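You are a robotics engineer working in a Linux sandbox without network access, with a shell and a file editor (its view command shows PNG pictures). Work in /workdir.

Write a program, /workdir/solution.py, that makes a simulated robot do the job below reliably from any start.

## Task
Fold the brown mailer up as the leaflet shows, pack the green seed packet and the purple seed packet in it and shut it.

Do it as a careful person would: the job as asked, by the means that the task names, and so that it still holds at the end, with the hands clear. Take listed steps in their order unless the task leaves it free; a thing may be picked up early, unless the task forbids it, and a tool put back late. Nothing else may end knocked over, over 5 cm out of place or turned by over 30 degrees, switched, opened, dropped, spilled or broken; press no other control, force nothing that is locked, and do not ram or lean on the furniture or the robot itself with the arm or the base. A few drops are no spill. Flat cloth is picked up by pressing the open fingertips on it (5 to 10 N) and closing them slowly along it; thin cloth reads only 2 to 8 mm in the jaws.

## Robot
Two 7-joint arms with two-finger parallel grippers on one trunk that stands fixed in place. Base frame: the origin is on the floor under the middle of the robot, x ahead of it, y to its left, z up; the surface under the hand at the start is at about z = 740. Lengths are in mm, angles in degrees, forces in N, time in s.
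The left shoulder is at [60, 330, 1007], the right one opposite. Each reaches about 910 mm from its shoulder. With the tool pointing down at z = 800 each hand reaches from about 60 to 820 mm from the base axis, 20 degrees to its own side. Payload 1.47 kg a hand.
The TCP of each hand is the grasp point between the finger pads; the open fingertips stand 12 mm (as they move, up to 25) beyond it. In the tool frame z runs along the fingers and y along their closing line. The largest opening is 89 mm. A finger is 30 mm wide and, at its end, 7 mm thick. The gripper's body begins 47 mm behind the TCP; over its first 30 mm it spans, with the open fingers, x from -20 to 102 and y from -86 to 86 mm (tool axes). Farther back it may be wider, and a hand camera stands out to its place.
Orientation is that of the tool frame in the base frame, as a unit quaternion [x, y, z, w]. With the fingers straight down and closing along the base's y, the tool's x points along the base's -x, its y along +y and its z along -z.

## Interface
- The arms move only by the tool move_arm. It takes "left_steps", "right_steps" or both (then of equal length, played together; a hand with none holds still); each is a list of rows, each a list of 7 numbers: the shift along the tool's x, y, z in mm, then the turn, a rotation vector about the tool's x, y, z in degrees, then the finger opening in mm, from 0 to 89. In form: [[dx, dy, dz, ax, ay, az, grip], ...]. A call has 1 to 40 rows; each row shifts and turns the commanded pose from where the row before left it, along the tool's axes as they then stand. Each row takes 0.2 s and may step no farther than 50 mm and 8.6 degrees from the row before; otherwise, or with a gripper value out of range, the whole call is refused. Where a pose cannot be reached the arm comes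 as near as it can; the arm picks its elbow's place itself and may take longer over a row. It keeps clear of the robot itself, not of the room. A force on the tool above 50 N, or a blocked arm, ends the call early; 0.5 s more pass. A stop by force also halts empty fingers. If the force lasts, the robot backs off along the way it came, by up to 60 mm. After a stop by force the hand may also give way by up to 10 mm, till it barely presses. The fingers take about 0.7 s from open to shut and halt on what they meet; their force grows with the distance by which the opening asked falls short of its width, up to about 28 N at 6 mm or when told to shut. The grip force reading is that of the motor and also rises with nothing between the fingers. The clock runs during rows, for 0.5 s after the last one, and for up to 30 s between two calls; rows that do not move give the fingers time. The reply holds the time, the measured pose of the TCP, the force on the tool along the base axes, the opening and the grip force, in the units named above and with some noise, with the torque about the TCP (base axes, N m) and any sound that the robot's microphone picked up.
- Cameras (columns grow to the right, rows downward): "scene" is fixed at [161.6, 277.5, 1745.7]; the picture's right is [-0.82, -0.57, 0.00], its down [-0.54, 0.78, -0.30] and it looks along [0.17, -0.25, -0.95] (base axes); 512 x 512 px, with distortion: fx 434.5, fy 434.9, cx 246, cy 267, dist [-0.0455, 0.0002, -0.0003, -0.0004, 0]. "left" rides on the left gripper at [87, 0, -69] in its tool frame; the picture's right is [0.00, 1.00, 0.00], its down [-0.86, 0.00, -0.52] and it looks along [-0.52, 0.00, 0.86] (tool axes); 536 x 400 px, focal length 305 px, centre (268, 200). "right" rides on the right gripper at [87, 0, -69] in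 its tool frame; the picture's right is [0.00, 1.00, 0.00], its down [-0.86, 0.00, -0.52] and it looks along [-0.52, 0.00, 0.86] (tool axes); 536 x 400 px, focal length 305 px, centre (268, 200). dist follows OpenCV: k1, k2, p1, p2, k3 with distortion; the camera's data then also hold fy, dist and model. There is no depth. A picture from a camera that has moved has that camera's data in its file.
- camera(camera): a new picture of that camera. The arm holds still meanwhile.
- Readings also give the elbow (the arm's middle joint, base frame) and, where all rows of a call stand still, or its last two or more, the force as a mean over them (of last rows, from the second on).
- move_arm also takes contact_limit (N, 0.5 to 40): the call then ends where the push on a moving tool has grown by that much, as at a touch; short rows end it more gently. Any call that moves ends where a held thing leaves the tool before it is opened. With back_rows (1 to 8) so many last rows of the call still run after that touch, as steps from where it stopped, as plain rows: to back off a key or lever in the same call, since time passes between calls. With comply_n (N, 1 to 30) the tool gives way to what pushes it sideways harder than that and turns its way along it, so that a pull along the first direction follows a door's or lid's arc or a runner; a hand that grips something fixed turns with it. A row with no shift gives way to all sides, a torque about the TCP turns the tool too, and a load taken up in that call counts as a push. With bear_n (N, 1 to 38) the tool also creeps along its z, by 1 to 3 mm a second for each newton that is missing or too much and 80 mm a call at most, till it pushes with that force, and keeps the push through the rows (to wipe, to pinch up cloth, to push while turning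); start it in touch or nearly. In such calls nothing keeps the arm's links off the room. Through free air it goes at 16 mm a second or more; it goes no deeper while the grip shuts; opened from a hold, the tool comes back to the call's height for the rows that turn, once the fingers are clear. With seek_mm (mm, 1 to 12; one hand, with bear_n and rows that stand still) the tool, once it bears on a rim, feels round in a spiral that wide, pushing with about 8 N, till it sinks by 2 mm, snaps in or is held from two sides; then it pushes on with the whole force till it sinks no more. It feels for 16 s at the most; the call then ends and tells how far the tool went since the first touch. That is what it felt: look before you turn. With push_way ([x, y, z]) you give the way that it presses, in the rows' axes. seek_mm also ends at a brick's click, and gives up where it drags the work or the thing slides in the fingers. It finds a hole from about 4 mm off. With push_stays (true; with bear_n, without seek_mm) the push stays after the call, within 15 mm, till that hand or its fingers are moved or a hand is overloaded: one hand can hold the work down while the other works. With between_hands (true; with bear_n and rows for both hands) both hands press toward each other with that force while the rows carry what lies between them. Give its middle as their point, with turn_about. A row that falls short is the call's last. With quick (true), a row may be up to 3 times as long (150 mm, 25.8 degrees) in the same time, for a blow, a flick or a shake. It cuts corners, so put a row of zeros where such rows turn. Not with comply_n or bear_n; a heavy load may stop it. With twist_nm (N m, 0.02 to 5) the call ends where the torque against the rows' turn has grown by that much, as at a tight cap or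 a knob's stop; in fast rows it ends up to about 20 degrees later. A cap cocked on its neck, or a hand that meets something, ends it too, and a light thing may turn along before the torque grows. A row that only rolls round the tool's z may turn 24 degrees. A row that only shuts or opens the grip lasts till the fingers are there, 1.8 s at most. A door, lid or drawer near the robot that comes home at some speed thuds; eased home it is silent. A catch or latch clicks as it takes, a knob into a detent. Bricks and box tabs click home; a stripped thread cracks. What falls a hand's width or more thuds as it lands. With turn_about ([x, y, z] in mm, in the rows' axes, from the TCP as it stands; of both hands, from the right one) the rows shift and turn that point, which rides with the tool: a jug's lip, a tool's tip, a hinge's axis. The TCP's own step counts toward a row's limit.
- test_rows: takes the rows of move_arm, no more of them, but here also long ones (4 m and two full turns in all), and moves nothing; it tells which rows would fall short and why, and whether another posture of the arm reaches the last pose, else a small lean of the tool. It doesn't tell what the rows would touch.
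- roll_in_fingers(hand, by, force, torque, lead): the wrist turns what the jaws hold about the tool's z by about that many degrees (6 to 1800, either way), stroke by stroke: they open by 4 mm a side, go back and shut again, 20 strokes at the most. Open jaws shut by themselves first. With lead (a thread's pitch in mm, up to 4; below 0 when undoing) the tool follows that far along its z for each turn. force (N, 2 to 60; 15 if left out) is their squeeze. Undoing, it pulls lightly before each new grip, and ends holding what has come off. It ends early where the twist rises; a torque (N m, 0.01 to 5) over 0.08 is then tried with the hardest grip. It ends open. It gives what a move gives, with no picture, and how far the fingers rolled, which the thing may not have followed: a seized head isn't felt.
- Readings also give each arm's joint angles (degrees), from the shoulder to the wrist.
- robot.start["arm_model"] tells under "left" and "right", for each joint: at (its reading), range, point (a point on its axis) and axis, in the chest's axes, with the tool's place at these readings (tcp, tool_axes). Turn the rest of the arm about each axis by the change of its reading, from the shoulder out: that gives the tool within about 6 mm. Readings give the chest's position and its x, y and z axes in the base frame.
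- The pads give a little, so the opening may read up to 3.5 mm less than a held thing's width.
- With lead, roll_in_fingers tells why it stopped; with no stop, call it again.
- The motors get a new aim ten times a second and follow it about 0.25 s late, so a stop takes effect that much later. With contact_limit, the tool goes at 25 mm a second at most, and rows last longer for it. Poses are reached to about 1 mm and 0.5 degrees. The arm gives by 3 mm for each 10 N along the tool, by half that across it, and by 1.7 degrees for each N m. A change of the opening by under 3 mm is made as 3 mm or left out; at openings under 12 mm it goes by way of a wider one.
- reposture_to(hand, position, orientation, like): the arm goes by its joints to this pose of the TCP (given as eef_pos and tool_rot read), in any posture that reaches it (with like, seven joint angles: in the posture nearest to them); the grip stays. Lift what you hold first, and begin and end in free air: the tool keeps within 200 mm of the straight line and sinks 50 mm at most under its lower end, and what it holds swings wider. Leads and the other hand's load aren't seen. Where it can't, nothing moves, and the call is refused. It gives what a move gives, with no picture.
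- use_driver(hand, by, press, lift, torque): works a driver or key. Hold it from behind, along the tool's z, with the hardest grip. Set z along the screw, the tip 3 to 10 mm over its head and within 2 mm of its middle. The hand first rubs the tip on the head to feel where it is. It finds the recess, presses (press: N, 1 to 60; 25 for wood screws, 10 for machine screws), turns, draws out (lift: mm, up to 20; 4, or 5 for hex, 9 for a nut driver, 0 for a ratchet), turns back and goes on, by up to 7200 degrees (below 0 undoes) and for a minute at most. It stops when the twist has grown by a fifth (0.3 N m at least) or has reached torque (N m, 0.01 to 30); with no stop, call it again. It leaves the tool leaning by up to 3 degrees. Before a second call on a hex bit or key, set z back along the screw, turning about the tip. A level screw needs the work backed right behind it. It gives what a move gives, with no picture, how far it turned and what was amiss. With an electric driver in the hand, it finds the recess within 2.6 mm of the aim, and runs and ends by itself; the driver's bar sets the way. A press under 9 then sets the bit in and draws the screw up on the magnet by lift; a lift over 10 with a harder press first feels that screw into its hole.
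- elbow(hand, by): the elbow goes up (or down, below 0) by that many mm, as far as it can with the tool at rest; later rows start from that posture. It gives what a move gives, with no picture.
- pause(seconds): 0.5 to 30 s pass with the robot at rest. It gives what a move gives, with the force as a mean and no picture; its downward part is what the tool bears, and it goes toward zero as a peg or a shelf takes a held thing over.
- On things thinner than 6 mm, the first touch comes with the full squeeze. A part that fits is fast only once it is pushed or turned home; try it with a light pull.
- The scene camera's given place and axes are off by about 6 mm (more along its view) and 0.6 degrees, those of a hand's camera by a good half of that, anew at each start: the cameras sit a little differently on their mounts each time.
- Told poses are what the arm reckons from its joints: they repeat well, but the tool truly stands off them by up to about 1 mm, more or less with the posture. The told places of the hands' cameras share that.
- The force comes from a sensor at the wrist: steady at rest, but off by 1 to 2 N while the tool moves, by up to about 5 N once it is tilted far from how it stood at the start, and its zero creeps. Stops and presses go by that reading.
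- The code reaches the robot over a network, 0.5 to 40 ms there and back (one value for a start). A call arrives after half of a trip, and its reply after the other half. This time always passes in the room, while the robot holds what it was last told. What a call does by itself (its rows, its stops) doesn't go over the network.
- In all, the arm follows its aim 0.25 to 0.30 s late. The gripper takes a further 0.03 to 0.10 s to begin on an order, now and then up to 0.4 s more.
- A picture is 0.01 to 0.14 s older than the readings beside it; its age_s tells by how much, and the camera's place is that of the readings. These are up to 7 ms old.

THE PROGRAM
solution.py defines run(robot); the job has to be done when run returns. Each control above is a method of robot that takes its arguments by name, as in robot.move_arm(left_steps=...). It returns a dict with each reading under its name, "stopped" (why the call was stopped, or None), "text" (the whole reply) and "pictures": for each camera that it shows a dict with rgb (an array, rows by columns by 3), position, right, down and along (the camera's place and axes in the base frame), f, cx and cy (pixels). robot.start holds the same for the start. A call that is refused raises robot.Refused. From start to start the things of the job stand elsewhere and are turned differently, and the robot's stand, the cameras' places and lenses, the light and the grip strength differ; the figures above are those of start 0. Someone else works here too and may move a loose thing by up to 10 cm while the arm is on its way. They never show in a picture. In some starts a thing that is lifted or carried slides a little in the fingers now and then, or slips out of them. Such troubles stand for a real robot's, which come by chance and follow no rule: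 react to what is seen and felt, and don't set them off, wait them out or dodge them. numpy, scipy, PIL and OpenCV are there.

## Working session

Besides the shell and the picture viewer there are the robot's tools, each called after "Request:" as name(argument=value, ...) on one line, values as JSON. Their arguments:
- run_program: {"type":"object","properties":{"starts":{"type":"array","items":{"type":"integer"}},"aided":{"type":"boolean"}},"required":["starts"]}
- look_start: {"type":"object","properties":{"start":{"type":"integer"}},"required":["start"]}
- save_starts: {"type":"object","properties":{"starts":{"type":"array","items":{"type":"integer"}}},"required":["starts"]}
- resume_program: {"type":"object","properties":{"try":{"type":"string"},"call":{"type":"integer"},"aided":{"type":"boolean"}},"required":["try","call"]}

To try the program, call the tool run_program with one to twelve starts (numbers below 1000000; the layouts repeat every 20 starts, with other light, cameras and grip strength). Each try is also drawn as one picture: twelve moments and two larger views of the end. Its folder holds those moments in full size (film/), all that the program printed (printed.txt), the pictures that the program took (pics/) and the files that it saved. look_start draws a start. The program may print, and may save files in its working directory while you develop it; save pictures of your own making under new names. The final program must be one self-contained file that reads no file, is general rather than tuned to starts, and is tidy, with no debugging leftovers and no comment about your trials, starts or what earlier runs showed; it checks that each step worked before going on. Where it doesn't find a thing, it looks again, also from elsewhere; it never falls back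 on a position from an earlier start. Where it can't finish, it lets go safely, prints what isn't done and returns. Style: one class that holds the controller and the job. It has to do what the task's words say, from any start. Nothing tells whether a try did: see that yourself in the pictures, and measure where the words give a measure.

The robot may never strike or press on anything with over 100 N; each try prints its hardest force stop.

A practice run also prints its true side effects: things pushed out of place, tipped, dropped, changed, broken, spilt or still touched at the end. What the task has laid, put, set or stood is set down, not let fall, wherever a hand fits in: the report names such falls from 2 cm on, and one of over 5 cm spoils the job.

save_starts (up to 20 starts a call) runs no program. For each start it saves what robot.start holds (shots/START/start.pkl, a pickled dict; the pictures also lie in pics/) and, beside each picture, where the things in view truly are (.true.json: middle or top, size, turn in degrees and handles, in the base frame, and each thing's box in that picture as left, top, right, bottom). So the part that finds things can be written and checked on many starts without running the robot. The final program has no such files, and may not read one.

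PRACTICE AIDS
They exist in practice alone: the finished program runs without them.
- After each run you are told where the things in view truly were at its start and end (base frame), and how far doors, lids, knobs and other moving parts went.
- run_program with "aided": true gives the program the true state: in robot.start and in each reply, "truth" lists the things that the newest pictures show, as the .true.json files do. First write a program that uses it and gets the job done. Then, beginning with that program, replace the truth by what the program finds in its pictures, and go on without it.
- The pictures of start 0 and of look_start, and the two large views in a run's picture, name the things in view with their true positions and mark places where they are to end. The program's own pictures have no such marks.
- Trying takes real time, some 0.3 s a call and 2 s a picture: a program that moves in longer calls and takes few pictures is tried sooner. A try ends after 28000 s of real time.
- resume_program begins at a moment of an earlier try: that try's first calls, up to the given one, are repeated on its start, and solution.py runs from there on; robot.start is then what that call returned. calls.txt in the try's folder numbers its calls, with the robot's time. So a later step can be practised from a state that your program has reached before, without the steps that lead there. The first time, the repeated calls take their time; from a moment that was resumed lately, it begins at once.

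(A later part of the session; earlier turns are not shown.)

View /tmp/ends.png

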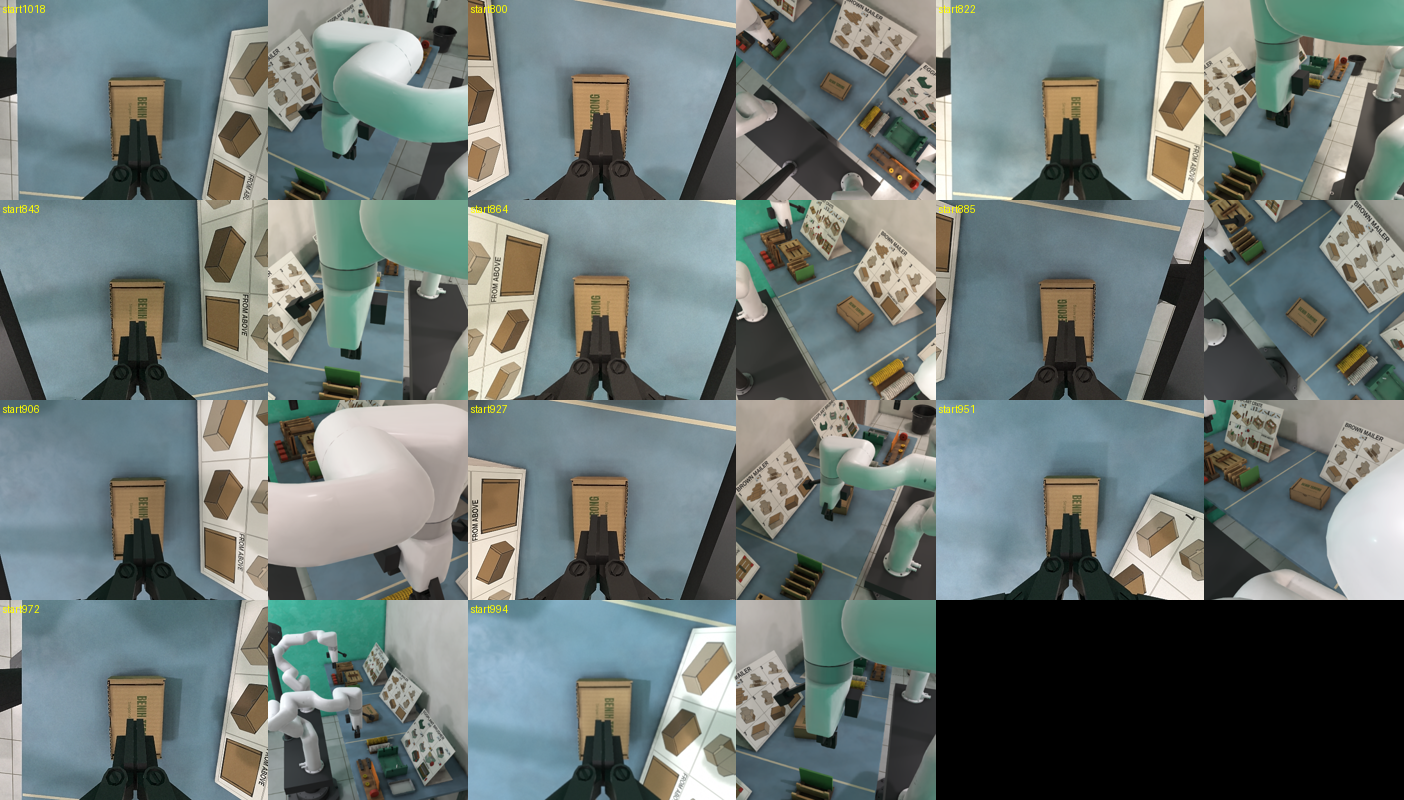

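```bash
cd /workdir && sed -n 1,45p runs/097_start800/calls.txt | cut -c1-220; ls runs/097_start800/pics | wc -l; cat src/c_motion.py
```

```text
1 3.6 s reposture_to
2 6.9 s reposture_to
3 7.0 s test_rows
4 9.8 s move_arm
5 11.4 s reposture_to
6 12.5 s pause
7 12.5 s camera
8 14.5 s move_arm
9 15.5 s pause
10 15.6 s camera
11 15.7 s test_rows
12 18.4 s move_arm
13 19.5 s pause
14 19.5 s camera
15 21.5 s move_arm
16 22.5 s pause
17 22.6 s camera
18 23.9 s test_rows
19 26.5 s move_arm
20 26.6 s test_rows
21 31.4 s move_arm
22 32.4 s pause
23 32.5 s camera
24 32.6 s test_rows
25 37.4 s move_arm
26 39.1 s reposture_to
27 40.1 s pause
28 40.1 s camera
29 40.3 s test_rows
30 42.9 s move_arm
31 43.1 s test_rows
32 47.9 s move_arm
33 49.3 s reposture_to
34 50.4 s pause
35 50.4 s camera
36 50.5 s test_rows
37 55.3 s move_arm
38 56.4 s pause
39 56.4 s camera
40 58.1 s test_rows
41 60.9 s move_arm
42 62.7 s reposture_to
43 63.8 s pause
44 63.8 s camera
45 64.8 s move_arm
140


class Packer:
    """The controller and the job. A step that doesn't work out raises RuntimeError."""

    def __init__(self, robot):
        self.robot = robot
        self.troubles = RuntimeError, ValueError, robot.Refused
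        self.reading = robot.start
        self.arms = {hand: self.read_arm(hand) for hand in SIGN}
        self.aim = {hand: self.measured(hand) for hand in SIGN}
        self.zero = {hand: np.zeros(3) for hand in SIGN}
        self.duty = dict.fromkeys(SIGN)
        self.load = dict.fromkeys(SIGN)
        self.seated = np.zeros(2)
        self.clicked = False
        self.white = {hand: np.ones(3) for hand in SIGN}
        self.mount = {hand: np.zeros(6) for hand in SIGN}
        self.table = 740.0
        self.blocked = np.ones(MAP_POINTS.shape[:2], bool)
        self.support = ~self.blocked
        self.heights = np.full(self.blocked.shape, 120.0)
        self.place = None
        self.angles = dict.fromkeys(NAMES, 0.0)
        self.packets = {}
        self.packed = []
        self.done = set()
        self.locked = {side + ' rim' for side in SIGN}
        self.shunned = []

    # ------------------------------------------------------------------------- kinematics

    def read_arm(self, hand):
        model = self.robot.start['arm_model'][hand]
        chest, axes = vec(*self.robot.start['chest position']), np.array(self.robot.start['chest axes'])
        return dict(at=vec(*model['at']), range=np.array(model['range']),
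                    point=np.array(model['point']) @ axes + chest, axis=unit(np.array(model['axis']) @ axes),
                    tcp=vec(*model['tcp']) @ axes + chest, tool=(np.array(model['tool_axes']) @ axes).T)

    def forward(self, hand, joints):
        """TCPs, tool axes, and points and directions of the joints' axes, for rows of joint angles."""
        arm = self.arms[hand]
        rotation, shift = np.tile(np.eye(3), (len(joints), 1, 1)), np.zeros((len(joints), 3))
        points, axes = [], []
        for point, axis, angle in zip(arm['point'], arm['axis'], (joints - arm['at']).T):
            points.append(rotation @ point + shift)
            axes.append(rotation @ axis)
            rotation = rotation @ turn(axis, angle)
            shift = points[-1] - rotation @ point
        return rotation @ arm['tcp'] + shift, rotation @ arm['tool'], np.stack(points, 1), np.stack(axes, 1)

    def solve(self, hand, positions, tools):
        """Joint angles with the elbow up for rows of tool poses, and the degrees they have to spare."""
        arm = self.arms[hand]
        joints = np.tile(vec(0, 0, 0, 110, 0, 70, 0), (len(positions), 1))
        joints[:, 0] = bearing(positions - 250 * tools[:, :, 2] - arm['point'][0]) * np.sign(arm['axis'][0, 2])
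        _, now, _, axes = self.forward(hand, joints)
        joints[:, 6] = np.degrees(np.arctan2(dot(np.cross(now[:, :, 0], tools[:, :, 0]), axes[:, 6]),
                                             dot(now[:, :, 0], tools[:, :, 0])))
        used = [0, 1, 3, 4, 5, 6]
        for _ in range(16):
            tcp, now, points, axes = self.forward(hand, joints)
            miss = np.c_[(positions - tcp) / 300, Rotation.from_matrix(tools @ now.transpose(0, 2, 1)).as_rotvec()]
            slopes = np.concatenate([np.cross(axes, tcp[:, None] - points) / 300, axes], 2)[:, used]
            change = np.degrees(np.linalg.solve(slopes @ slopes.transpose(0, 2, 1) + 1e-3 * np.eye(6),
                                                slopes @ miss[..., None])[..., 0])
            joints[:, used] += change * np.minimum(1, 20 / (np.abs(change).max(1, keepdims=True) + 1e-9))
        joints[:, 6] = wrap(joints[:, 6])
        # The elbow must not come straight, nor the wrist in line with the forearm.
        low = np.maximum(arm['range'][:, 0], (-180, -180, -180, 22, -180, 5, -180))
        spare = np.minimum(joints - low, arm['range'][:, 1] - joints).min(1)
        wrist_out = np.linalg.norm((points[:, 4:] - arm['point'][0])[..., :2], axis=-1).min(1)
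        sound = (np.linalg.norm(miss, axis=1) < 0.01) & (wrist_out > 150) & (points[:, 4:, 0].min(1) > 60)
        return joints, np.where(sound, spare, -1)

    def posture(self, hand, pose):
        return self.solve(hand, pose[0][None], pose[1][None])[0][0]

    def spare(self, hand, poses):
        return self.solve(hand, np.array([p[0] for p in poses]), np.array([p[1] for p in poses]))[1]

    def joints(self, hand):
        return vec(*self.reading[hand + '_joint angles'])

    def links(self, hand, joints):
        """Points along the forearm, at the flange and the elbow, and along the upper arm, for rows of joint angles."""
        _, _, points, axes = self.forward(hand, joints)
        shoulder, _, upper, elbow, wrist, _, flange = np.split(points, 7, axis=1)
        up = axes[:, 4:5] * np.sign(dot(axes[:, 4:5], elbow - wrist))[..., None]
        return np.concatenate([wrist + np.arange(0, 301, 60)[:, None] * up, flange, elbow,
                               shoulder + vec(0.3, 0.65, 1)[:, None] * (upper - shoulder)], 1)

    # ----------------------------------------------------------------------------- moving

    def call(self, control, **arguments):
        """Calls a control of the robot, and keeps its readings and what it has heard."""
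        reply = getattr(self.robot, control)(**arguments)
        self.clicked |= 'click' in reply['text']
        if 'left_eef_pos' in reply:
            self.reading = reply
        return reply

    def measured(self, hand):
        return (vec(*self.reading[hand + '_eef_pos']), Rotation.from_quat(self.reading[hand + '_tool_rot']).as_matrix(),
                float(np.clip(self.reading[hand + '_width'], 0, 89)))

    def world(self, pose, place=None):
        x, y, yaw = self.place if place is None else place
        return moved(swung(pose, np.zeros(3), turn(Z, yaw)), (x, y, self.table))

    def local(self, pose):
        x, y, yaw = self.place
        return swung(moved(pose, -vec(x, y, self.table)), np.zeros(3), turn(Z, -yaw))

    def tare(self, hand):
        self.zero[hand] = vec(*self.reading[hand + '_wrist_force'])

    def force(self, hand):
        """The force on a hand since it was tared, in the mailer's axes."""
        return turn(Z, -self.place[2]) @ (vec(*self.reading[hand + '_wrist_force']) - self.zero[hand])

    def move(self, paths, step=30, sweep=8, rest=0, limit=None):
        """Leads hands together through base-frame poses. False if a push of limit N ended it."""
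        ends = {hand: [self.aim[hand]] for hand in paths}
        for goals in zip(*paths.values()):
            count = max(steps_between(way[-1], goal, step, sweep) for way, goal in zip(ends.values(), goals))
            for way, goal in zip(ends.values(), goals):
                way += between(way[-1], goal, count)
        ends = {hand: way[1:] + way[-1:] * rest for hand, way in ends.items()}
        options = {} if limit is None else {'contact_limit': limit}
        while any(ends.values()):
            rows = {hand + '_steps': rows_through([self.aim[hand]] + way[:40]) for hand, way in ends.items()}
            self.call('move_arm', **rows, **options)
            why = self.reading['stopped'] or ('out of reach' in self.reading['text'] and 'a pose is out of reach')
            row = re.search(r'row (\d+)', why or '')
            played = int(row.group(1)) if row else 40
            self.aim.update({hand: way[:played][-1] for hand, way in ends.items()})
            if why:
                rest_of_way = {hand: way[played - 1:] or way[-1:] for hand, way in ends.items()}
                return not self.after_stop(why, paths, limit) and self.move(rest_of_way, step, sweep, 0, limit)
            ends = {hand: way[40:] for hand, way in ends.items()}
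        return True

    def after_stop(self, why, moving, limit):
        """A stop takes the push off both hands: renews the holder's. True if it was a touch."""
        meant = dict(self.aim)
        self.aim = {hand: opened(self.measured(hand), meant[hand][2]) for hand in SIGN}
        touch = bool(limit) and 'changed' in why
        if 'held thing left' in why:
            if any(self.load[hand] for hand in moving):
                raise RuntimeError('the packet slipped out of the fingers')
            if any(self.duty[hand] == 'pinch' and self.reading[hand + '_width'] < 1.2 for hand in moving):
                raise RuntimeError('the front wall slipped out of the fingers')
        elif not touch:
            if 'reach' in why or 'blocked' in why:
                self.shun_place()
            raise RuntimeError(why)
        for hand in SIGN:
            if self.duty[hand] and hand not in moving:
                self.move({hand: [meant[hand]]})
        return touch

    def shun_place(self):
        """The next try of this step is to have the mailer stand elsewhere."""
        if self.place is not None:
            self.shunned.append(self.place)

    def go(self, hand, poses, **options):
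        """Leads a hand through mailer-frame poses."""
        return self.move({hand: [self.world(pose) for pose in poses]}, **options)

    def ease(self, hand, poses, limit=12, **options):
        """The same, where nothing should resist."""
        if not self.go(hand, poses, limit=limit, **options):
            raise RuntimeError(f'the {hand} hand met something in its way')

    def nudge(self, hand, shift, **options):
        return self.go(hand, [moved(self.local(self.aim[hand]), shift)], **options)

    def set_grip(self, hand, opening):
        self.move({hand: [opened(self.aim[hand], opening)]}, rest=3)
        return self.reading[hand + '_width']

    def bear(self, hand, push, level=True):
        """Creeps until the hand presses down with that force; with level, without a side force."""
        give, misses = vec(0.15 * level, 0.15 * level, 0.28), []
        for _ in range(8):
            miss = push * Z - self.force(hand)
            if abs(miss[2]) < max(1, 0.15 * push) and np.abs(miss * give).max() < 0.7:
                return
            if misses and misses[-1] * miss[2] < 0:
                give[2] = 0.15
            misses.append(miss[2])
            self.nudge(hand, np.clip(-give * miss, -4, 4))
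        if min(misses) > 0.75 * push:
            raise RuntimeError(f'the {hand} hand found nothing to press on')

    def clearances(self, hand, poses):
        """For each base-frame pose: the room to the mailer, the other hand, its arm and the table."""
        other = OTHER[hand]
        mailer = np.zeros((1, 3)) if self.place is None else mailer_points(self.shape())
        fellow, links = hand_boxes(self.aim[other]), self.links(other, self.joints(other)[None])[0]
        joints, spare = self.solve(hand, np.array([p[0] for p in poses]), np.array([p[1] for p in poses]))
        heights = self.with_packets(self.heights)
        for pose, own_links, degrees in zip(poses, self.links(hand, joints), spare):
            boxes = hand_boxes(pose)
            if self.load[hand]:
                held = (pose[0] + 17 * pose[1][:, 2], PACKET / 2, pose[1] @ turn(Y, 15))
                boxes = [np.concatenate([part, [extra]]) for part, extra in zip(boxes, held)]
            skin = box_points(boxes)
            yield vec(box_distances(boxes, mailer).min(), box_distances(boxes, box_points(fellow)).min(),
                      arm_room(boxes, own_links, fellow, links) if degrees > 0 else UNREACHABLE,
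                      (skin[:, 2] - self.table - map_value(heights, skin)).min())

    def detours(self, hand, start, goal, free, thorough):
        """Ways to try: (pose after the start, pose before the goal, least height, bulge between them)."""
        homeward = unit((self.arms[hand]['point'][0] - (start[0] + goal[0]) / 2) * (0.3, 1, 0))
        if not thorough:
            if self.load[hand]:
                for height, aside in grid((0, 110), (0, 50, -50, 100, -100, 150, -150)):
                    yield start, goal, height, aside * unit(np.cross(goal[0] - start[0], Z))
            for back, height, aside in ((0, 0, 0), (0, 110, 0), (0, 180, 0), (70, 0, 0), (70, 180, 0), (0, 260, 0),
                                        (0, 180, 110), (70, 260, 0), (70, 180, 110), (0, 260, 110), (70, 260, 110)):
                out, into = (moved(p, -back * (p[0][2] < self.table + 180) * p[1][:, 2]) for p in (start, goal))
                yield out, into, height, aside * homeward
            return
        chance = np.random.default_rng(0)
        shifts = chance.uniform((-150, -150, 0), (150, 150, 120), (30, 3))
        outs, intos = ([end] + [moved(end, shift) for shift in shifts if free([end, moved(end, shift)])]
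                       for end in (start, goal))
        for _ in range(80):
            yield (outs[chance.integers(len(outs))], intos[chance.integers(len(intos))],
                   chance.choice((0, 0, 180, 260, 320)), chance.uniform(0, 150) * homeward + chance.uniform(0, 60) * Z)

    def reaches(self, hand, way):
        """Whether the arm, as it stands, can follow these base-frame poses."""
        rows = rows_through([self.aim[hand]] + way)
        return 'fall short' not in self.call('test_rows', **{hand + '_steps': rows})['text']

    def route(self, hand, goal, thorough=False):
        """A free way to a base-frame pose, or None. The wrist turns as its joints allow."""
        start, first = self.aim[hand], self.joints(hand)
        last, spare = self.solve(hand, goal[0][None], goal[1][None])
        at_start, at_goal = self.clearances(hand, [start, goal])
        if spare[0] < 3 or (at_goal[:3] < (0, 0, 12)).any():
            return None

        def free(way):
            # A hand that starts or ends in a tight spot may be as close on its way out or in.
            poses = [p for a, b in zip(way, way[1:]) for p in between(a, b, steps_between(a, b, 25, 15))]
            if self.load[hand] and not thorough and not map_value(self.support, np.array([p[0] for p in poses])).all():
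                return False
            for pose, room in zip(poses, self.clearances(hand, poses)):
                allowed = [ends - 3 + 0.15 * np.linalg.norm(pose[0] - end[0])
                           for ends, end in ((at_start, start), (at_goal, goal))]
                if (room < np.minimum(14, np.minimum(*allowed))).any():
                    return False
            return True

        shares = np.linspace(0, 1, 11)
        tools = self.forward(hand, first + shares[:, None] * (last - first))[1]
        tools = [start[1], *Rotation.from_matrix(tools[1:-1]).as_matrix(), goal[1]]
        for out, into, height, bulge in self.detours(hand, start, goal, free, thorough):
            a, b = (p + max(0, self.table + height - p[2]) * Z for p in (out[0], into[0]))
            way = [(a + k * (b - a) + min(1, 4 * k, 4 - 4 * k) * bulge, tool, goal[2] if k else start[2])
                   for k, tool in zip(shares, tools)]
            way = [start, out, *way, into, goal]
            if free(way):
                way = [pose for before, pose in zip(way, way[1:])
                       if np.linalg.norm(pose[0] - before[0]) > 0.1 or pose[1] is not before[1]] or [goal]
                if self.reaches(hand, way):
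                    return way
        return None

    def travel(self, hand, *goals, slack=30):
        """Takes a hand through free air to the first of the base-frame poses that it can get to."""
        self.let_go(hand)
        for thorough in (False, False, True):
            way = next(filter(None, (self.route(hand, goal, thorough) for goal in goals)), None)
            if way:
                self.move({hand: way}, step=25 if self.load[hand] else 45, sweep=8.5, rest=1)
                self.straighten(hand, way[-1], slack)
                self.aim[hand] = opened(self.measured(hand), way[-1][2])
                return
            if not self.duty[OTHER[hand]]:
                self.withdraw(OTHER[hand])
        self.shun_place()
        raise RuntimeError(f'the {hand} hand finds no free way')

    def straighten(self, hand, pose, slack=30):
        """Takes the arm by its joints to a pose in free air, unless all are within slack of where they belong."""
        position, axes, _ = pose
        joints = self.posture(hand, pose)
        if np.abs(joints - self.joints(hand)).max() > slack and not self.load[hand]:
            with suppress(self.robot.Refused):
                self.call('reposture_to', hand=hand, position=position.tolist(), like=joints.tolist(),
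                          orientation=Rotation.from_matrix(axes).as_quat().tolist())
                self.aim[hand] = opened(pose, self.aim[hand][2])

    def home(self, hand):
        s = SIGN[hand]
        aside = 420 if self.place is None else max(420, s * self.place[1] + 280)
        return vec(330, aside * s, self.table + 330), down(0), self.aim[hand][2]

    def withdraw(self, hand):
        """Takes a hand off the work, up and out of the way."""
        self.let_go(hand)
        goal = self.home(hand)
        if np.linalg.norm(self.aim[hand][0] - goal[0]) > 5:
            way = self.route(hand, goal) or self.route(hand, goal, thorough=True)
            self.move({hand: way or []}, step=45, sweep=8.5)

    def draw_out(self, hand):
        """Draws a hand back and up; if a joint is at its limit, the wrist turns away from that meanwhile."""
        position, axes, opening = self.aim[hand]
        now, at_home = self.joints(hand), self.posture(hand, self.home(hand))
        joints = now + vec(0, 0.15, 0.3)[:, None] * (at_home - now)
        goals = [(position + 35 * Z - 50 * axes[:, 2], tool, opening) for tool in self.forward(hand, joints)[1]]
        self.move({hand: [next((goal for goal in goals if self.reaches(hand, [goal])), goals[-1])]}, step=12)

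    def unwind(self, hand):
        """Takes an arm whose elbow has swung round up and home."""
        if np.abs(self.posture(hand, self.aim[hand]) - self.joints(hand)).max() > 30:
            for _ in range(3):
                if self.aim[hand][0][2] < self.table + 270:
                    self.draw_out(hand)
            self.straighten(hand, self.home(hand))

    def back_off(self):
        """Lets go of everything and draws both hands out of the work, for a fresh try."""
        for hand in sorted(SIGN, key=lambda h: self.duty[h] is not None):
            try:
                self.aim[hand] = opened(self.measured(hand), self.aim[hand][2])
                if self.load[hand] and self.reading[hand + '_width'] > 10:
                    self.move({hand: [moved(self.aim[hand], (self.table - self.aim[hand][0][2]) * Z)]}, limit=4)
                    self.set_grip(hand, 62)
                elif self.aim[hand][2] < 10 and self.reading[hand + '_width'] > 1.5:
                    self.set_grip(hand, self.reading[hand + '_width'] + 18)
                self.packets.pop(self.load[hand], None)
                self.load[hand] = self.duty[hand] = None
                if self.aim[hand][0][2] < self.table + 200:
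                    self.draw_out(hand)
                self.unwind(hand)
            except self.troubles as trouble:
                print(f'backing off: {trouble}')
            self.load[hand] = self.duty[hand] = None
```

```bash
cd /workdir && cat src/e_job.py
```

```text
    # ---------------------------------------------------------------- holding the mailer

    def hover(self, hand, pose):
        """Takes a hand to a mailer-frame pose, and makes sure there that the mailer hasn't moved."""
        confirmed = False
        for _ in range(4):
            place = self.place
            self.travel(hand, self.world(pose), slack=10)
            if self.duty[OTHER[hand]] or confirmed:
                return
            if not self.glance(hand):
                self.look(hand)
                confirmed = np.abs(self.place - place).max() < 5
            elif np.abs(self.place - place).max() < 5:
                self.place = place
                return
        raise RuntimeError('the mailer does not keep its place')

    def hold(self, hand, pose, push):
        """Presses the mailer down on the table. Returns how much higher than expected it was met."""
        self.hover(hand, moved(pose, 55 * Z))
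        self.go(hand, [moved(pose, 15 * Z)], step=20)
        self.tare(hand)
        self.duty[hand] = 'press'
        self.go(hand, [moved(pose, -8 * Z)], step=4, limit=3)
        self.bear(hand, push)
        return lowest_tip(self.local(self.measured(hand)))[2] - lowest_tip(pose)[2]

    def wall_grip(self, hand):
        return wall_pinch(SIGN[hand], not self.sides_without('side'), self.angles[f'{hand} wing'] > 45)

    def pinch(self, hand):
        """Takes the front wall between the fingers; the other hand then lets go of it."""
        if self.duty[hand] == 'pinch':
            return
        pose = opened(self.wall_grip(hand), 40)
        entry = moved(pose, -30 * cosd(self.angles['front wall']) * X)
        self.hover(hand, moved(entry, -62 * pose[1][:, 2]))
        self.duty[hand] = 'pinch'
        self.ease(hand, [entry], limit=8)
        self.go(hand, [opened(pose, 14)])
        self.tare(hand)
        if not 1.2 < self.set_grip(hand, 0) < 6:
            raise RuntimeError('the fingers missed the front wall')
        self.angles['front wall'] = 90.0
        if self.duty[OTHER[hand]] == 'pinch':
            self.let_go(OTHER[hand])
        self.bear(hand, 8, level=False)

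    def let_go(self, hand):
        if self.duty[hand] == 'pinch':
            self.nudge(hand, 2 * Z)
            self.set_grip(hand, 30)
            self.nudge(hand, -67 * self.wall_grip(hand)[1][:, 2], step=20)
        elif self.duty[hand]:
            self.bear(hand, 5)
            self.nudge(hand, 45 * Z, step=12)
        self.duty[hand] = None

    def bring(self, place):
        """Slides the mailer to a place: by its front wall, or pressed under both hands while flat."""
        hands = self.carriers(place)
        if len(hands) == 1:
            self.pinch(hands[0])
            self.withdraw(OTHER[hands[0]])
            self.nudge(hands[0], 3 * Z)
        else:
            for hand in hands:
                self.hold(hand, slide_hold(SIGN[hand]), 8)
        places = self.place + np.linspace(0, 1, 7)[1:, None] * (place - self.place)
        self.move({hand: [self.world(self.local(self.aim[hand]), p) for p in places] for hand in hands},
                  step=12, sweep=4)
        self.place = place
        for hand in hands:
            if self.duty[hand] == 'press':
                self.let_go(hand)
            elif self.reading[hand + '_width'] < 1.2:
                raise RuntimeError('the front wall slipped out of the fingers')
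            else:
                self.bear(hand, 8, level=False)
        self.look(self.idle_hand())

    def drive_home(self, hand, poses, most, seconds):
        """Drives a fold on until it resists, and holds it there so that the crease sets."""
        for pose in poses:
            self.go(hand, [pose], step=8)
            if np.linalg.norm(self.force(hand)) > most:
                break
        self.call('pause', seconds=min(seconds, 30))

    def check(self, name, least):
        if self.angles[name] < least:
            raise RuntimeError(f'the {name} stands at {self.angles[name]:.0f} degrees only')

    # ---------------------------------------------------------------------------- folding

    def fold_front(self, attempt):
        """A pad bites the front wall's edge and lifts it; the finger then folds it well over."""
        ears = [side + ' front ear' for side in SIGN]
        if attempt:
            self.look('right', ('front wall', 0, 100))
            if self.angles['front wall'] < 50:
                self.angles.update(dict.fromkeys(ears, 0.0))
        hand = self.station('front', SIGN)
        s, holder = SIGN[hand], OTHER[hand]
        height = self.hold(holder, BASE_HOLD, 25) + 0.9
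        self.look(hand)
        if abs(height) > 2.5 and not attempt:
            self.table += height
            self.let_go(holder)
            self.survey()
            raise RuntimeError(f'the table was {height:.0f} mm off the height expected')
        start = self.angles['front wall'] - 15
        if self.is_flat():
            self.travel(hand, self.world(moved(front_bite(s), (-6, 0, 70))))
            if not any(self.lift_edge(hand, bite) for bite in (11, 13, 15)):
                raise RuntimeError('the front wall does not come up')
            start, self.angles['front wall'] = 15, 22.0
            self.look(hand)
        self.travel(hand, self.world(moved(front_push(s, start), (-14, 0, 30))))
        self.go(hand, [moved(front_push(s, start), -8 * X)], step=15)
        self.tare(hand)
        self.go(hand, [front_push(s, a) for a in np.arange(start, 141, 5)], step=8)
        self.drive_home(hand, [front_push(s, a) for a in (145, 149, 153, 157)], 15, 15 + 5 * attempt)
        self.angles.update(dict.fromkeys(ears, -14.0), **{'front wall': 85.0})
        self.go(hand, [front_push(s, a) for a in range(145, 60, -10)], step=12)
        self.nudge(hand, FRONT_RETREAT)
        self.look(hand, ('front wall', 0, 100))
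        self.check('front wall', 72)
        self.let_go(holder)

    def lift_edge(self, hand, bite):
        """True if the edge has stayed on the pad all the way up."""
        pose = moved(front_bite(SIGN[hand]), -6 * X)
        self.go(hand, [moved(pose, 25 * Z), moved(pose, 5 * Z)], step=15)
        self.tare(hand)
        self.nudge(hand, -6 * Z, step=3)
        self.bear(hand, 2.5, level=False)
        self.nudge(hand, 6 * X, step=3)
        for _ in range(10):
            push, _, weight = self.force(hand) * (-1, 1, 1)
            missing = bite - (push - 0.5 * max(0, weight))
            if missing < 0.7:
                break
            self.nudge(hand, (min(2, 0.6 * missing), 0, np.clip(0.2 * (weight - 2), -0.5, 0.5)))
        pose = self.local(self.aim[hand])
        self.go(hand, [edge_raised(pose, a) for a in (12, 24, 36, 48)], step=20)
        lifted = self.force(hand)[0] < -1.2
        self.nudge(hand, (-38, 0, 0), step=10)
        return lifted

    def fold_back(self, attempt):
        """The crease is broken by swinging the base up; then the wall is pushed well over."""
        self.look('right' if attempt else self.idle_hand(), ('back wall', 0, 100), ('front wall', 40, 100))
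        hand = self.station('back', SIGN)
        s, holder = SIGN[hand], OTHER[hand]
        self.pinch(hand)
        self.look(holder)
        if self.angles['back wall'] < 25:
            self.hold(holder, back_hold(-s), 18)
            grasp = moved(self.local(self.aim[hand]), 2 * Z)
            self.go(hand, [base_raised(grasp, a) for a in range(0, 101, 10)], step=15, rest=10)
            self.go(hand, [base_raised(grasp, a) for a in range(90, 29, -10)], step=15)
            self.let_go(holder)
            self.go(hand, [base_raised(grasp, a) for a in (20, 10, 0)], step=10)
            self.angles['back wall'] = 40.0
            self.look(holder, ('back wall', 0, 70))
            self.check('back wall', 25)
        self.hold(holder, side_hold(-s), 25)
        self.let_go(hand)
        self.look(hand)
        start = min(self.angles['back wall'] - 8, 65)
        entry = back_entry(s, start)
        self.travel(hand, self.world(entry[0]))
        self.go(hand, entry[1:])
        self.tare(hand)
        self.go(hand, [back_push(s, a) for a in np.arange(start, 141, 5)], step=15)
        self.drive_home(hand, [back_push(s, a) for a in (145, 149, 153, 157)], 13, 15 + 5 * attempt)
        self.go(hand, back_retreat(s), step=12)
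        self.angles.update({'back wall': 85.0, 'left back ear': -7.0, 'right back ear': -7.0})
        self.look(hand, ('back wall', 20, 100))
        self.check('back wall', 80)
        self.pinch(hand)
        self.let_go(holder)

    def idle_hand(self):
        return min(SIGN, key=lambda hand: (self.duty[hand] is not None, -SIGN[hand] * self.place[1]))

    def take_up(self, step, sides, *folds):
        """Readies a step on one of these sides: the mailer placed, and pinched by the other hand."""
        hand = self.station(step, sides)
        self.pinch(OTHER[hand])
        self.look(hand, *((f'{hand} {name}', low, high) for name, low, high in folds))
        return hand

    def sides_without(self, part):
        return [side for side in SIGN if f'{side} {part}' not in self.done]

    def fold_ears(self, attempt):
        """A fingertip sweeps each ear of one side almost flat against its wall."""
        if attempt:
            self.look(self.idle_hand())
        hand = self.take_up('ears', self.sides_without('ears'), ('front ear', -50, 120), ('back ear', -50, 120))
        self.turn_ears_in(hand)
        self.done.add(f'{hand} ears')

    def turn_ears_in(self, hand):
        s, ears = SIGN[hand], {f'{hand} back ear': 1, f'{hand} front ear': -1}
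        for seconds in (6, 20, 30):
            short = [name for name in ears if self.angles[name] < 85]
            if not short:
                return
            for name in short:
                start = np.clip(self.angles[name] - 25, -60, 30)
                way = [ear_push(s, ears[name], a) for a in (*np.linspace(start, 90, 10), *range(95, 166, 10))]
                self.travel(hand, self.world(ear_entry(s, ears[name], start)))
                self.go(hand, way[:1], step=15)
                self.go(hand, way[1:], step=10)
                self.call('pause', seconds=seconds)
                self.go(hand, way[-2:9:-1] + [moved(way[10], (0, 15 * s, 5)), moved(way[10], (0, 60 * s, 70))], step=15)
                self.angles[name] = 92.0
            self.look(hand, *((name, -50, 120) for name in ears))
        for name in ears:
            self.check(name, 80)

    def fold_side(self, attempt):
        """Stands one side wall up, rolls its inner wall down over the ears and seats the tab."""
        sides = self.sides_without('side')
        folds = [('wall', 0, 94), ('inner wall', 0, 100)] * 2 if attempt else []
        if attempt:
            self.look(self.idle_hand(), *((f'{side} {name}', *span) for side in sides for name, *span in folds))
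        begun = [side for side in sides if self.angles[f'{side} wall'] > 30]
        hand = self.take_up('side', begun or sides, *folds)
        s, wall = SIGN[hand], f'{hand} wall'
        if self.angles[wall] < 30:
            self.look(hand, (f'{hand} front ear', 40, 120), (f'{hand} back ear', 40, 120))
            self.turn_ears_in(hand)
        if self.angles[wall] < LATCHED and len(sides) == 2:
            self.right_back_wall(hand)
        if self.angles[wall] < 30:
            self.stand_side_up(hand)
        if self.angles[wall] < LATCHED:
            self.clicked = False
            self.roll_side_in(hand, 10 + 5 * attempt)
        else:
            astride = opened(side_clamp(s)[0], 30)
            self.travel(hand, self.world(moved(astride, 66 * Z)))
            self.tare(hand)
            self.ease(hand, [astride])
        self.drag_tab_down(hand)
        self.seat_tab(hand)
        if not self.clicked and attempt < 3:
            raise RuntimeError(f'the {hand} tab has not clicked home')
        self.done.add(f'{hand} side')
        held = ['front wall', 'back wall'] + [name for name in NAMES if hand in name and 'wing' not in name]
        self.angles.update(dict.fromkeys(held, 90.0))
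        self.locked.update(held)

    def right_back_wall(self, hand):
        """While the back wall leans back, its ears stand in the way of the rims."""
        way = back_righting(SIGN[hand])
        self.travel(hand, self.world(way[0]))
        self.go(hand, way[1:], step=15, rest=25)
        self.go(hand, way[-2::-1], step=20)
        self.angles['back wall'] = 85.0

    def stand_side_up(self, hand):
        """The holding hand tips the mailer, so that the other can get under its side."""
        s, holder, wall = SIGN[hand], OTHER[hand], f'{hand} wall'
        sweep, grasp = side_sweep(s), self.local(self.aim[holder])
        self.travel(hand, self.world(moved(sweep[0], 60 * Z)))
        self.move({hand: [self.world(sweep[0])], holder: [self.world(tipped(grasp, s))]}, step=15, sweep=3)
        self.go(hand, sweep[1:2], step=10)
        self.move({hand: [self.world(sweep[2])], holder: [self.world(grasp)]}, sweep=3)
        self.bear(holder, 12, level=False)
        self.go(hand, sweep[3:5], step=10)
        self.ease(hand, sweep[5:], limit=15, rest=15)
        self.go(hand, sweep[-2:5:-1] + [side_pose(s, 130, 100, 45, 0), side_pose(s, 170, 130, 45, 0)], step=15)
        self.angles.update({wall: 50.0, f'{hand} rim': 35.0, f'{hand} inner wall': 5.0})
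        self.look(hand, (wall, 0, 90), (f'{hand} inner wall', 0, 70))
        self.check(wall, 30)

    def roll_side_in(self, hand, seconds):
        """The rim's crease is set first: it then presses the tab into its slot as that comes over it."""
        s = SIGN[hand]
        catch = side_catch(s)
        self.travel(hand, self.world(moved(catch[0], (0, 10 * s, 55))))
        self.go(hand, catch[:1], step=15)
        self.tare(hand)
        self.ease(hand, catch[1:], limit=15)
        self.drive_home(hand, rim_crease(s), 10, seconds)
        self.angles.update({f'{hand} wall': 52.0, f'{hand} rim': 56.0, f'{hand} inner wall': 30.0})
        for _ in range(3):
            for pose in side_roll(s):
                self.go(hand, [pose], limit=20, sweep=4)
                if np.linalg.norm(self.force(hand)) > 12 or self.reading[hand + '_width'] > pose[2] + 8:
                    break
            else:
                return
            self.set_grip(hand, min(89, self.reading[hand + '_width'] + 10))
        raise RuntimeError(f'the {hand} side jams')

    def drag_tab_down(self, hand):
        """Clamped against the ears, the inner wall has its tab over the slot; the pads drag it in."""
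        wall = f'{hand} wall'
        if self.set_grip(hand, 0) > 20:
            raise RuntimeError(f'the {hand} inner wall does not lie against the ears')
        self.go(hand, side_clamp(SIGN[hand]), sweep=2, rest=1)
        top = self.measured(hand)[0][2]
        for _ in range(12):
            push = self.force(hand)
            if top - self.measured(hand)[0][2] > 3 or np.linalg.norm(push) > 40:
                break
            self.nudge(hand, 0.1 * push * (1, 1, 0) - np.clip(0.25 * (42 - push[2]), 1, 3) * Z)
< truncated lines 316-413 >
...n((skin[:, 2] - self.table - map_value(self.heights, skin)).min(), 0)
            room += min(box_distances(hand_boxes(pose), mailer_points(self.shape())).min() - 10, 0) * 10
            if spare > 5:
                far = np.linalg.norm(pose[0] - self.arms[hand]['point'][0])
                grips.append((room + min(spare, 30) - far / 10, hand, pose))
        return [grip[1:] for grip in sorted(grips, key=lambda grip: -grip[0])]

    def pick(self, colour, hands):
        """Lifts a packet a little with one of these hands, and returns that hand."""
        for height in (70, 110, 55, 150):
            if colour not in self.packets:
                self.seek_packet(colour)
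            grips = self.grips_for(colour, hands)
            if not grips:
                raise RuntimeError(f'the {colour} packet is out of reach')
            hand, pose = grips[0]
            self.travel(hand, *(moved(pose, (height + more) * Z) for more in (0, 40)))
            found = self.find_packet(self.snap(hand), colour)
            if not found:
                del self.packets[colour]
                continue
            x, y, yaw = self.packets[colour] = found[0][1]
            aimed = bearing(pose[1][:, 0])
            grip = packet_grip(x, y, aimed + wrap(2 * (yaw - aimed)) / 2, self.floor_at(x, y), 76)
            if np.linalg.norm(grip[0] - pose[0]) < 20:
                break
        else:
            raise RuntimeError(f'the {colour} packet does not keep its place')
        self.move({hand: [moved(grip, 30 * Z)]}, step=20)
        if not self.move({hand: [grip]}, limit=6):
            raise RuntimeError(f'the fingers met something at the {colour} packet')
        self.load[hand] = colour
        if abs(self.set_grip(hand, 44) - PACKET[1]) > 5:
            raise RuntimeError(f'the fingers missed the {colour} packet')
        self.seated = self.seat_in_hand(hand)
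        self.move({hand: [moved(self.aim[hand], 28 * Z)]}, step=10)
        return hand

    def seat_in_hand(self, hand):
        """How far toward the camera and downward from the fingertips the held packet appears."""
        view, (position, axes, _) = self.snap(hand), self.measured(hand)
        level = axes @ turn(Y, 15)
        middle = position + reach(PACKET[1]) * axes[:, 2] - 2 * level[:, 2]
        patches = self.blobs(view, self.load[hand])
        if not patches or self.reading[hand + '_width'] < PACKET[1] - 6:
            raise RuntimeError('the packet is no longer in the fingers')
        outline = max(patches, key=cv2.contourArea)
        last_row = outline[..., 1].min() + 85  # the far end is often lost in glare

        def score(v):
            return self.packet_overlap(view, outline, middle + level @ v[:3], level @ turn(Y, v[3]), last_row)

        first = self.climb(score, np.zeros(4), (5, 2, 4, 3))[0]
        return self.climb(score, first, (-3, 1, 3, 3))[0][[0, 2]]

    def slid(self, hand):
        """How far the held packet has slid that way since it was taken, if it has at all."""
        change = self.seat_in_hand(hand) - self.seated
        return change * (np.abs(change) > 3)

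    def set_down(self, hand, grip, sunk):
        """Lowers the held packet toward a base-frame grip and lets it go. False if it rests too high."""
        if self.move({hand: [moved(grip, (10 + max(0, sunk)) * Z)]}, limit=4):
            self.move({hand: [moved(grip, -5 * Z)]}, step=3, limit=4)
        if self.measured(hand)[0][2] > grip[0][2] + 15 + max(0, sunk):
            self.move({hand: [moved(self.aim[hand], 12 * Z)]})
            return False
        self.set_grip(hand, 62)
        self.load[hand] = None
        self.move({hand: [moved(self.aim[hand], 75 * Z)]}, step=20)
        return True

    def parking(self, hand, colour, room, place):
        """Poses over free spots for a packet, the best first; room maps the distance from what must stay clear."""
        taken = self.with_packets(self.heights) > 0
        room = np.minimum.reduce([room, distance_to(taken), distance_to(~self.support) + 10,
                                  distance_to(map_of(mailer_points(self.shape())))])
        shoulder = self.arms[hand]['point'][0][:2]
        spots = MAP_POINTS[::3, ::3][room[::3, ::3] > 60]
        spots = spots[np.linalg.norm(spots - shoulder, axis=1) < 620]
        worth = np.minimum(np.linalg.norm(spots - place[:2], axis=1), 380) \
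            - 0.3 * np.linalg.norm(spots - self.packets[colour][:2], axis=1)
        grips = [packet_grip(*spot, bearing(spot - shoulder) + aside, self.table + 6, 44)
                 for spot in spots[np.argsort(-worth)][:90:3] for aside in (0, 45, -45, 90, -90)]
        return [moved(grip, 22 * Z) for grip, gaps in zip(grips, grips and self.clearances(hand, grips))
                if (gaps > (0, -np.inf, UNREACHABLE, 0)).all()]

    def park(self, colour, room, place):
        """Moves a packet out of the way of the mailer, which is to go to a place."""
        hands = [hand for hand in SIGN if self.parking(hand, colour, room, place)]
        if not hands:
            self.shunned.append(place)
            raise RuntimeError(f'there is no free spot for the {colour} packet')
        if all(next(self.clearances(hand, [grip]))[0] < 8 for hand, grip in self.grips_for(colour, hands)):
            self.station('make way', ['left'], colour)
            return
        hand = self.pick(colour, hands)
        self.travel(hand, *self.parking(hand, colour, room, place)[:20])
        self.set_down(hand, moved(self.aim[hand], -28 * Z), 10)
        self.packets[colour] = vec(*self.aim[hand][0][:2], bearing(self.aim[hand][1][:, 0]))
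        self.note_packets([self.snap(hand)])

    def pack(self, attempt):
        """Lays the next packet in the middle of the box, the second on the first."""
        colour = next(c for c in COLOURS if c not in self.packed)
        if attempt:
            self.look(self.idle_hand())
        if colour not in self.packets:
            self.seek_packet(colour)
        if not self.in_box(*self.packets[colour][:2]):
            hands = sorted({hand for hand, _ in self.grips_for(colour, SIGN)},
                           key=lambda h: -SIGN[h] * (self.packets[colour][1] - self.place[1]))
            hand = self.station('pack', hands[:1] or ['right'], colour)
            for h in SIGN:
                self.let_go(h)
            self.look(OTHER[hand])
            self.pick(colour, [hand])
            self.glance(OTHER[hand])
            self.withdraw(OTHER[hand])
            self.travel(hand, *(self.world(packet_grip(0, 165 * SIGN[hand], 180, z, 44)) for z in (28, 75)))
            self.lay_in(hand)
        self.settle(colour, self.place)
        if not self.in_box(*self.packets[colour][:2]):
            raise RuntimeError(f'the {colour} packet is not in the box')
        self.packed.append(colour)

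    def lay_in(self, hand):
        """Sets the held packet down in the box, a little nearer to its back than to its front."""
        for offset in (2.5, 2.5, -1, 5):
            along, sunk = self.slid(hand)
            self.travel(hand, self.world(packet_grip(along - 12, 0, 180, 82 + max(0, sunk), 44)))
            place = self.place
            if self.glance(hand) and apart(self.place, place) > 15:
                continue
            along, sunk = self.slid(hand)
            grip = self.world(packet_grip(offset + along, 0, 180, self.floor_at(*self.place[:2]) - self.table, 44))
            self.move({hand: [moved(grip, (self.aim[hand][0][2] - grip[0][2]) * Z)]})
            if self.set_down(hand, grip, sunk):
                return
        raise RuntimeError('the packet does not go in')

    # --------------------------------------------------------------------------- shutting

    def turn_wing_in(self, hand):
        s, name = SIGN[hand], f'{hand} wing'
        for seconds in (5, 20, 30):
            if self.angles[name] >= 89:
                return
            start = np.clip(self.angles[name] - 25, 0, 45)
            way = [wing_push(s, a, self.angles['lid']) for a in (*np.linspace(start, 90, 8), *range(95, 166, 10))]
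            entry = moved(way[0], 14 * X)
            self.travel(hand, self.world(moved(entry, (0, 40 * s, 10))))
            self.go(hand, [entry] + way, step=10)
            self.call('pause', seconds=seconds)
            self.go(hand, way[-2:7:-1] + [moved(way[8], (0, 15 * s, 5)), moved(way[8], (0, 70 * s, 45))], step=15)
            self.angles[name] = 93.0
            self.look(hand, ('lid', -30, 30), (name, 0, 120))
        self.check(name, 86)

    def fold_wing(self, attempt):
        """Folds the first wing; its side is then free for a hand that holds the box by the rim."""
        if attempt:
            self.look(self.idle_hand())
        hand = self.take_up('wing', [OTHER[self.station('lid', SIGN)]], ('wing', 0, 120))
        self.turn_wing_in(hand)
        self.done.add(f'{hand} wing')

    def shut(self, attempt):
        """Folds the other wing, creases the flap, tucks it in and presses the lid home."""
        hand = self.sides_without('wing')[0]
        s, holder = SIGN[hand], OTHER[hand]
        tucked = attempt and self.is_tucked(hand)
        if self.angles['lid'] < 10:
            self.station('lid', [hand])
        self.hold(holder, rim_hold(-s), 22)
        self.let_go(hand)
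        self.look(hand)
        if tucked:
            self.travel(hand, self.world(moved(lid_press(s, 70, 80, 0), 25 * Z)))
        else:
            if self.angles['lid'] > 10:
                self.raise_lid(hand)
            self.turn_wing_in(hand)
            if self.angles['flap'] < 55:
                self.crease_flap(hand)
            self.tip_lid(hand)
            self.tuck(hand)
        self.press_lid(hand)
        self.let_go(holder)
        if not self.is_tucked(hand):
            raise RuntimeError('the lid springs open again')

    def is_tucked(self, hand):
        self.look(hand, *[('lid', -50, 94), ('flap', 0, 110)] * 2)
        return self.angles['lid'] > TUCKED and self.angles['flap'] > TUCKED

    def raise_lid(self, hand):
        """Pushes a half-shut lid back until it stays upright, so that all can be done again."""
        way = [lid_lift(lid, self.angles['flap']) for lid in np.linspace(self.angles['lid'], -50, 10)]
        self.travel(hand, self.world(moved(way[0], (-15, 0, 60))))
        self.ease(hand, [moved(way[0], -15 * X)], limit=8)
        self.go(hand, way, step=15, rest=10)
        self.go(hand, way[-2:2:-1] + [moved(way[3], (-25, 0, 50))], step=15)
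        self.angles['lid'] = 0.0
        self.look(hand, *[('lid', -50, 40), ('flap', 0, 100)] * 2, (f'{hand} wing', 45, 120))

    def crease_flap(self, hand):
        """Pinches the flap and lays the lid back under it."""
        s, lid = SIGN[hand], self.angles['lid']
        tilt = min(lid + self.angles['flap'], 20)
        pose = flap_pinch(s, lid, tilt, 56)
        self.travel(hand, self.world(moved(pose, -50 * pose[1][:, 2])))
        self.ease(hand, [pose], limit=8)
        if not 1.2 < self.set_grip(hand, 0) < 6:
            raise RuntimeError('the fingers missed the flap')
        self.go(hand, [flap_pinch(s, lid + k * (-90 - lid), tilt + k * (30 - tilt)) for k in np.linspace(0, 1, 11)],
                step=12, rest=15)
        self.go(hand, [flap_pinch(s, a, 28) for a in range(-80, -39, 10)], step=15)
        if self.reading[hand + '_width'] < 1.2:
            raise RuntimeError('the flap slipped out of the fingers')
        self.set_grip(hand, 30)
        self.move({hand: [moved(self.aim[hand], -50 * self.aim[hand][1][:, 2])]})
        self.angles.update({'lid': -42.0, 'flap': 66.0})

    def tip_lid(self, hand):
        """Pushes the lid far enough forward that it stays leaning over the box."""
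        start = max(self.angles['lid'] - 5, -47)
        entry = moved(lid_push(start), 14 * X)
        self.travel(hand, *(self.world(moved(entry, shift)) for shift in (70 * Z, 90 * SIGN[hand] * Y)))
        self.go(hand, [entry], step=20)
        self.go(hand, [lid_push(a) for a in np.linspace(start, 70, 10)], step=15, rest=5)
        self.go(hand, [lid_push(a) for a in range(60, 11, -12)] + [moved(lid_push(12), (10, 0, 50))], step=15)
        self.angles['lid'] = 29.0
        self.look(hand, ('lid', -30, 60), ('flap', 0, 100))
        self.check('lid', 18)
        self.check('flap', 40)

    def tuck(self, hand):
        """Guides the flap in behind the front wall while the lid comes down."""
        s, lid, flap = SIGN[hand], self.angles['lid'], self.angles['flap']
        entry = tuck_grip(s, lid, flap, np.interp(lid + flap, (90, 150), (-20, 10)), slack=16)
        self.travel(hand, self.world(moved(entry, 45 * Z)))
        self.ease(hand, [entry], limit=8)
        self.ease(hand, tuck_way(s, lid), step=5, sweep=4)
        self.ease(hand, lid_way(s), step=5, sweep=4)

    def press_lid(self, hand):
        """The height at which the finger comes to rest tells whether the lid is flush."""
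        home = lid_press(SIGN[hand], 93, 80, 0)
        for limit in (6, 9):
            self.go(hand, [home], step=3, limit=limit)
            gap = self.local(self.measured(hand))[0][2] - home[0][2]
            if gap < 6:
                break
        self.nudge(hand, 60 * Z, step=15)
        self.angles.update({'lid': 90.0, 'flap': 90.0})
        if gap >= 6:
            raise RuntimeError('the lid does not go home')

    # ---------------------------------------------------------------------------- the job

    def steps(self):
        return [('find the mailer', lambda attempt: self.survey()),
                ('fold the front wall up', self.fold_front),
                ('fold the back wall up', self.fold_back),
                ('turn the first two ears in', self.fold_ears),
                ('turn the other two ears in', self.fold_ears),
                ('fold the first side', self.fold_side),
                ('fold the second side', self.fold_side),
                ('pack the green packet', self.pack),
                ('pack the purple packet', self.pack),
                ('fold the first wing', self.fold_wing),
                ('shut the lid', self.shut)]

    def perform(self, title, step):
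        """Tries a step several times, each try from a fresh look. True once it has worked."""
        for attempt in range(5):
            try:
                step(attempt)
                self.shunned = []
                return True
            except self.troubles as trouble:
                print(f'{title}: {trouble}')
                self.back_off()
        return False

    def run(self):
        left = self.steps()
        while left and self.perform(*left[0]):
            left.pop(0)
        for hand in SIGN:
            with suppress(*self.troubles):
                self.withdraw(hand)
        print('Not done: ' + ', '.join(title for title, _ in left) if left else 'The mailer is packed and shut.')


def run(robot):
    Packer(robot).run()
```

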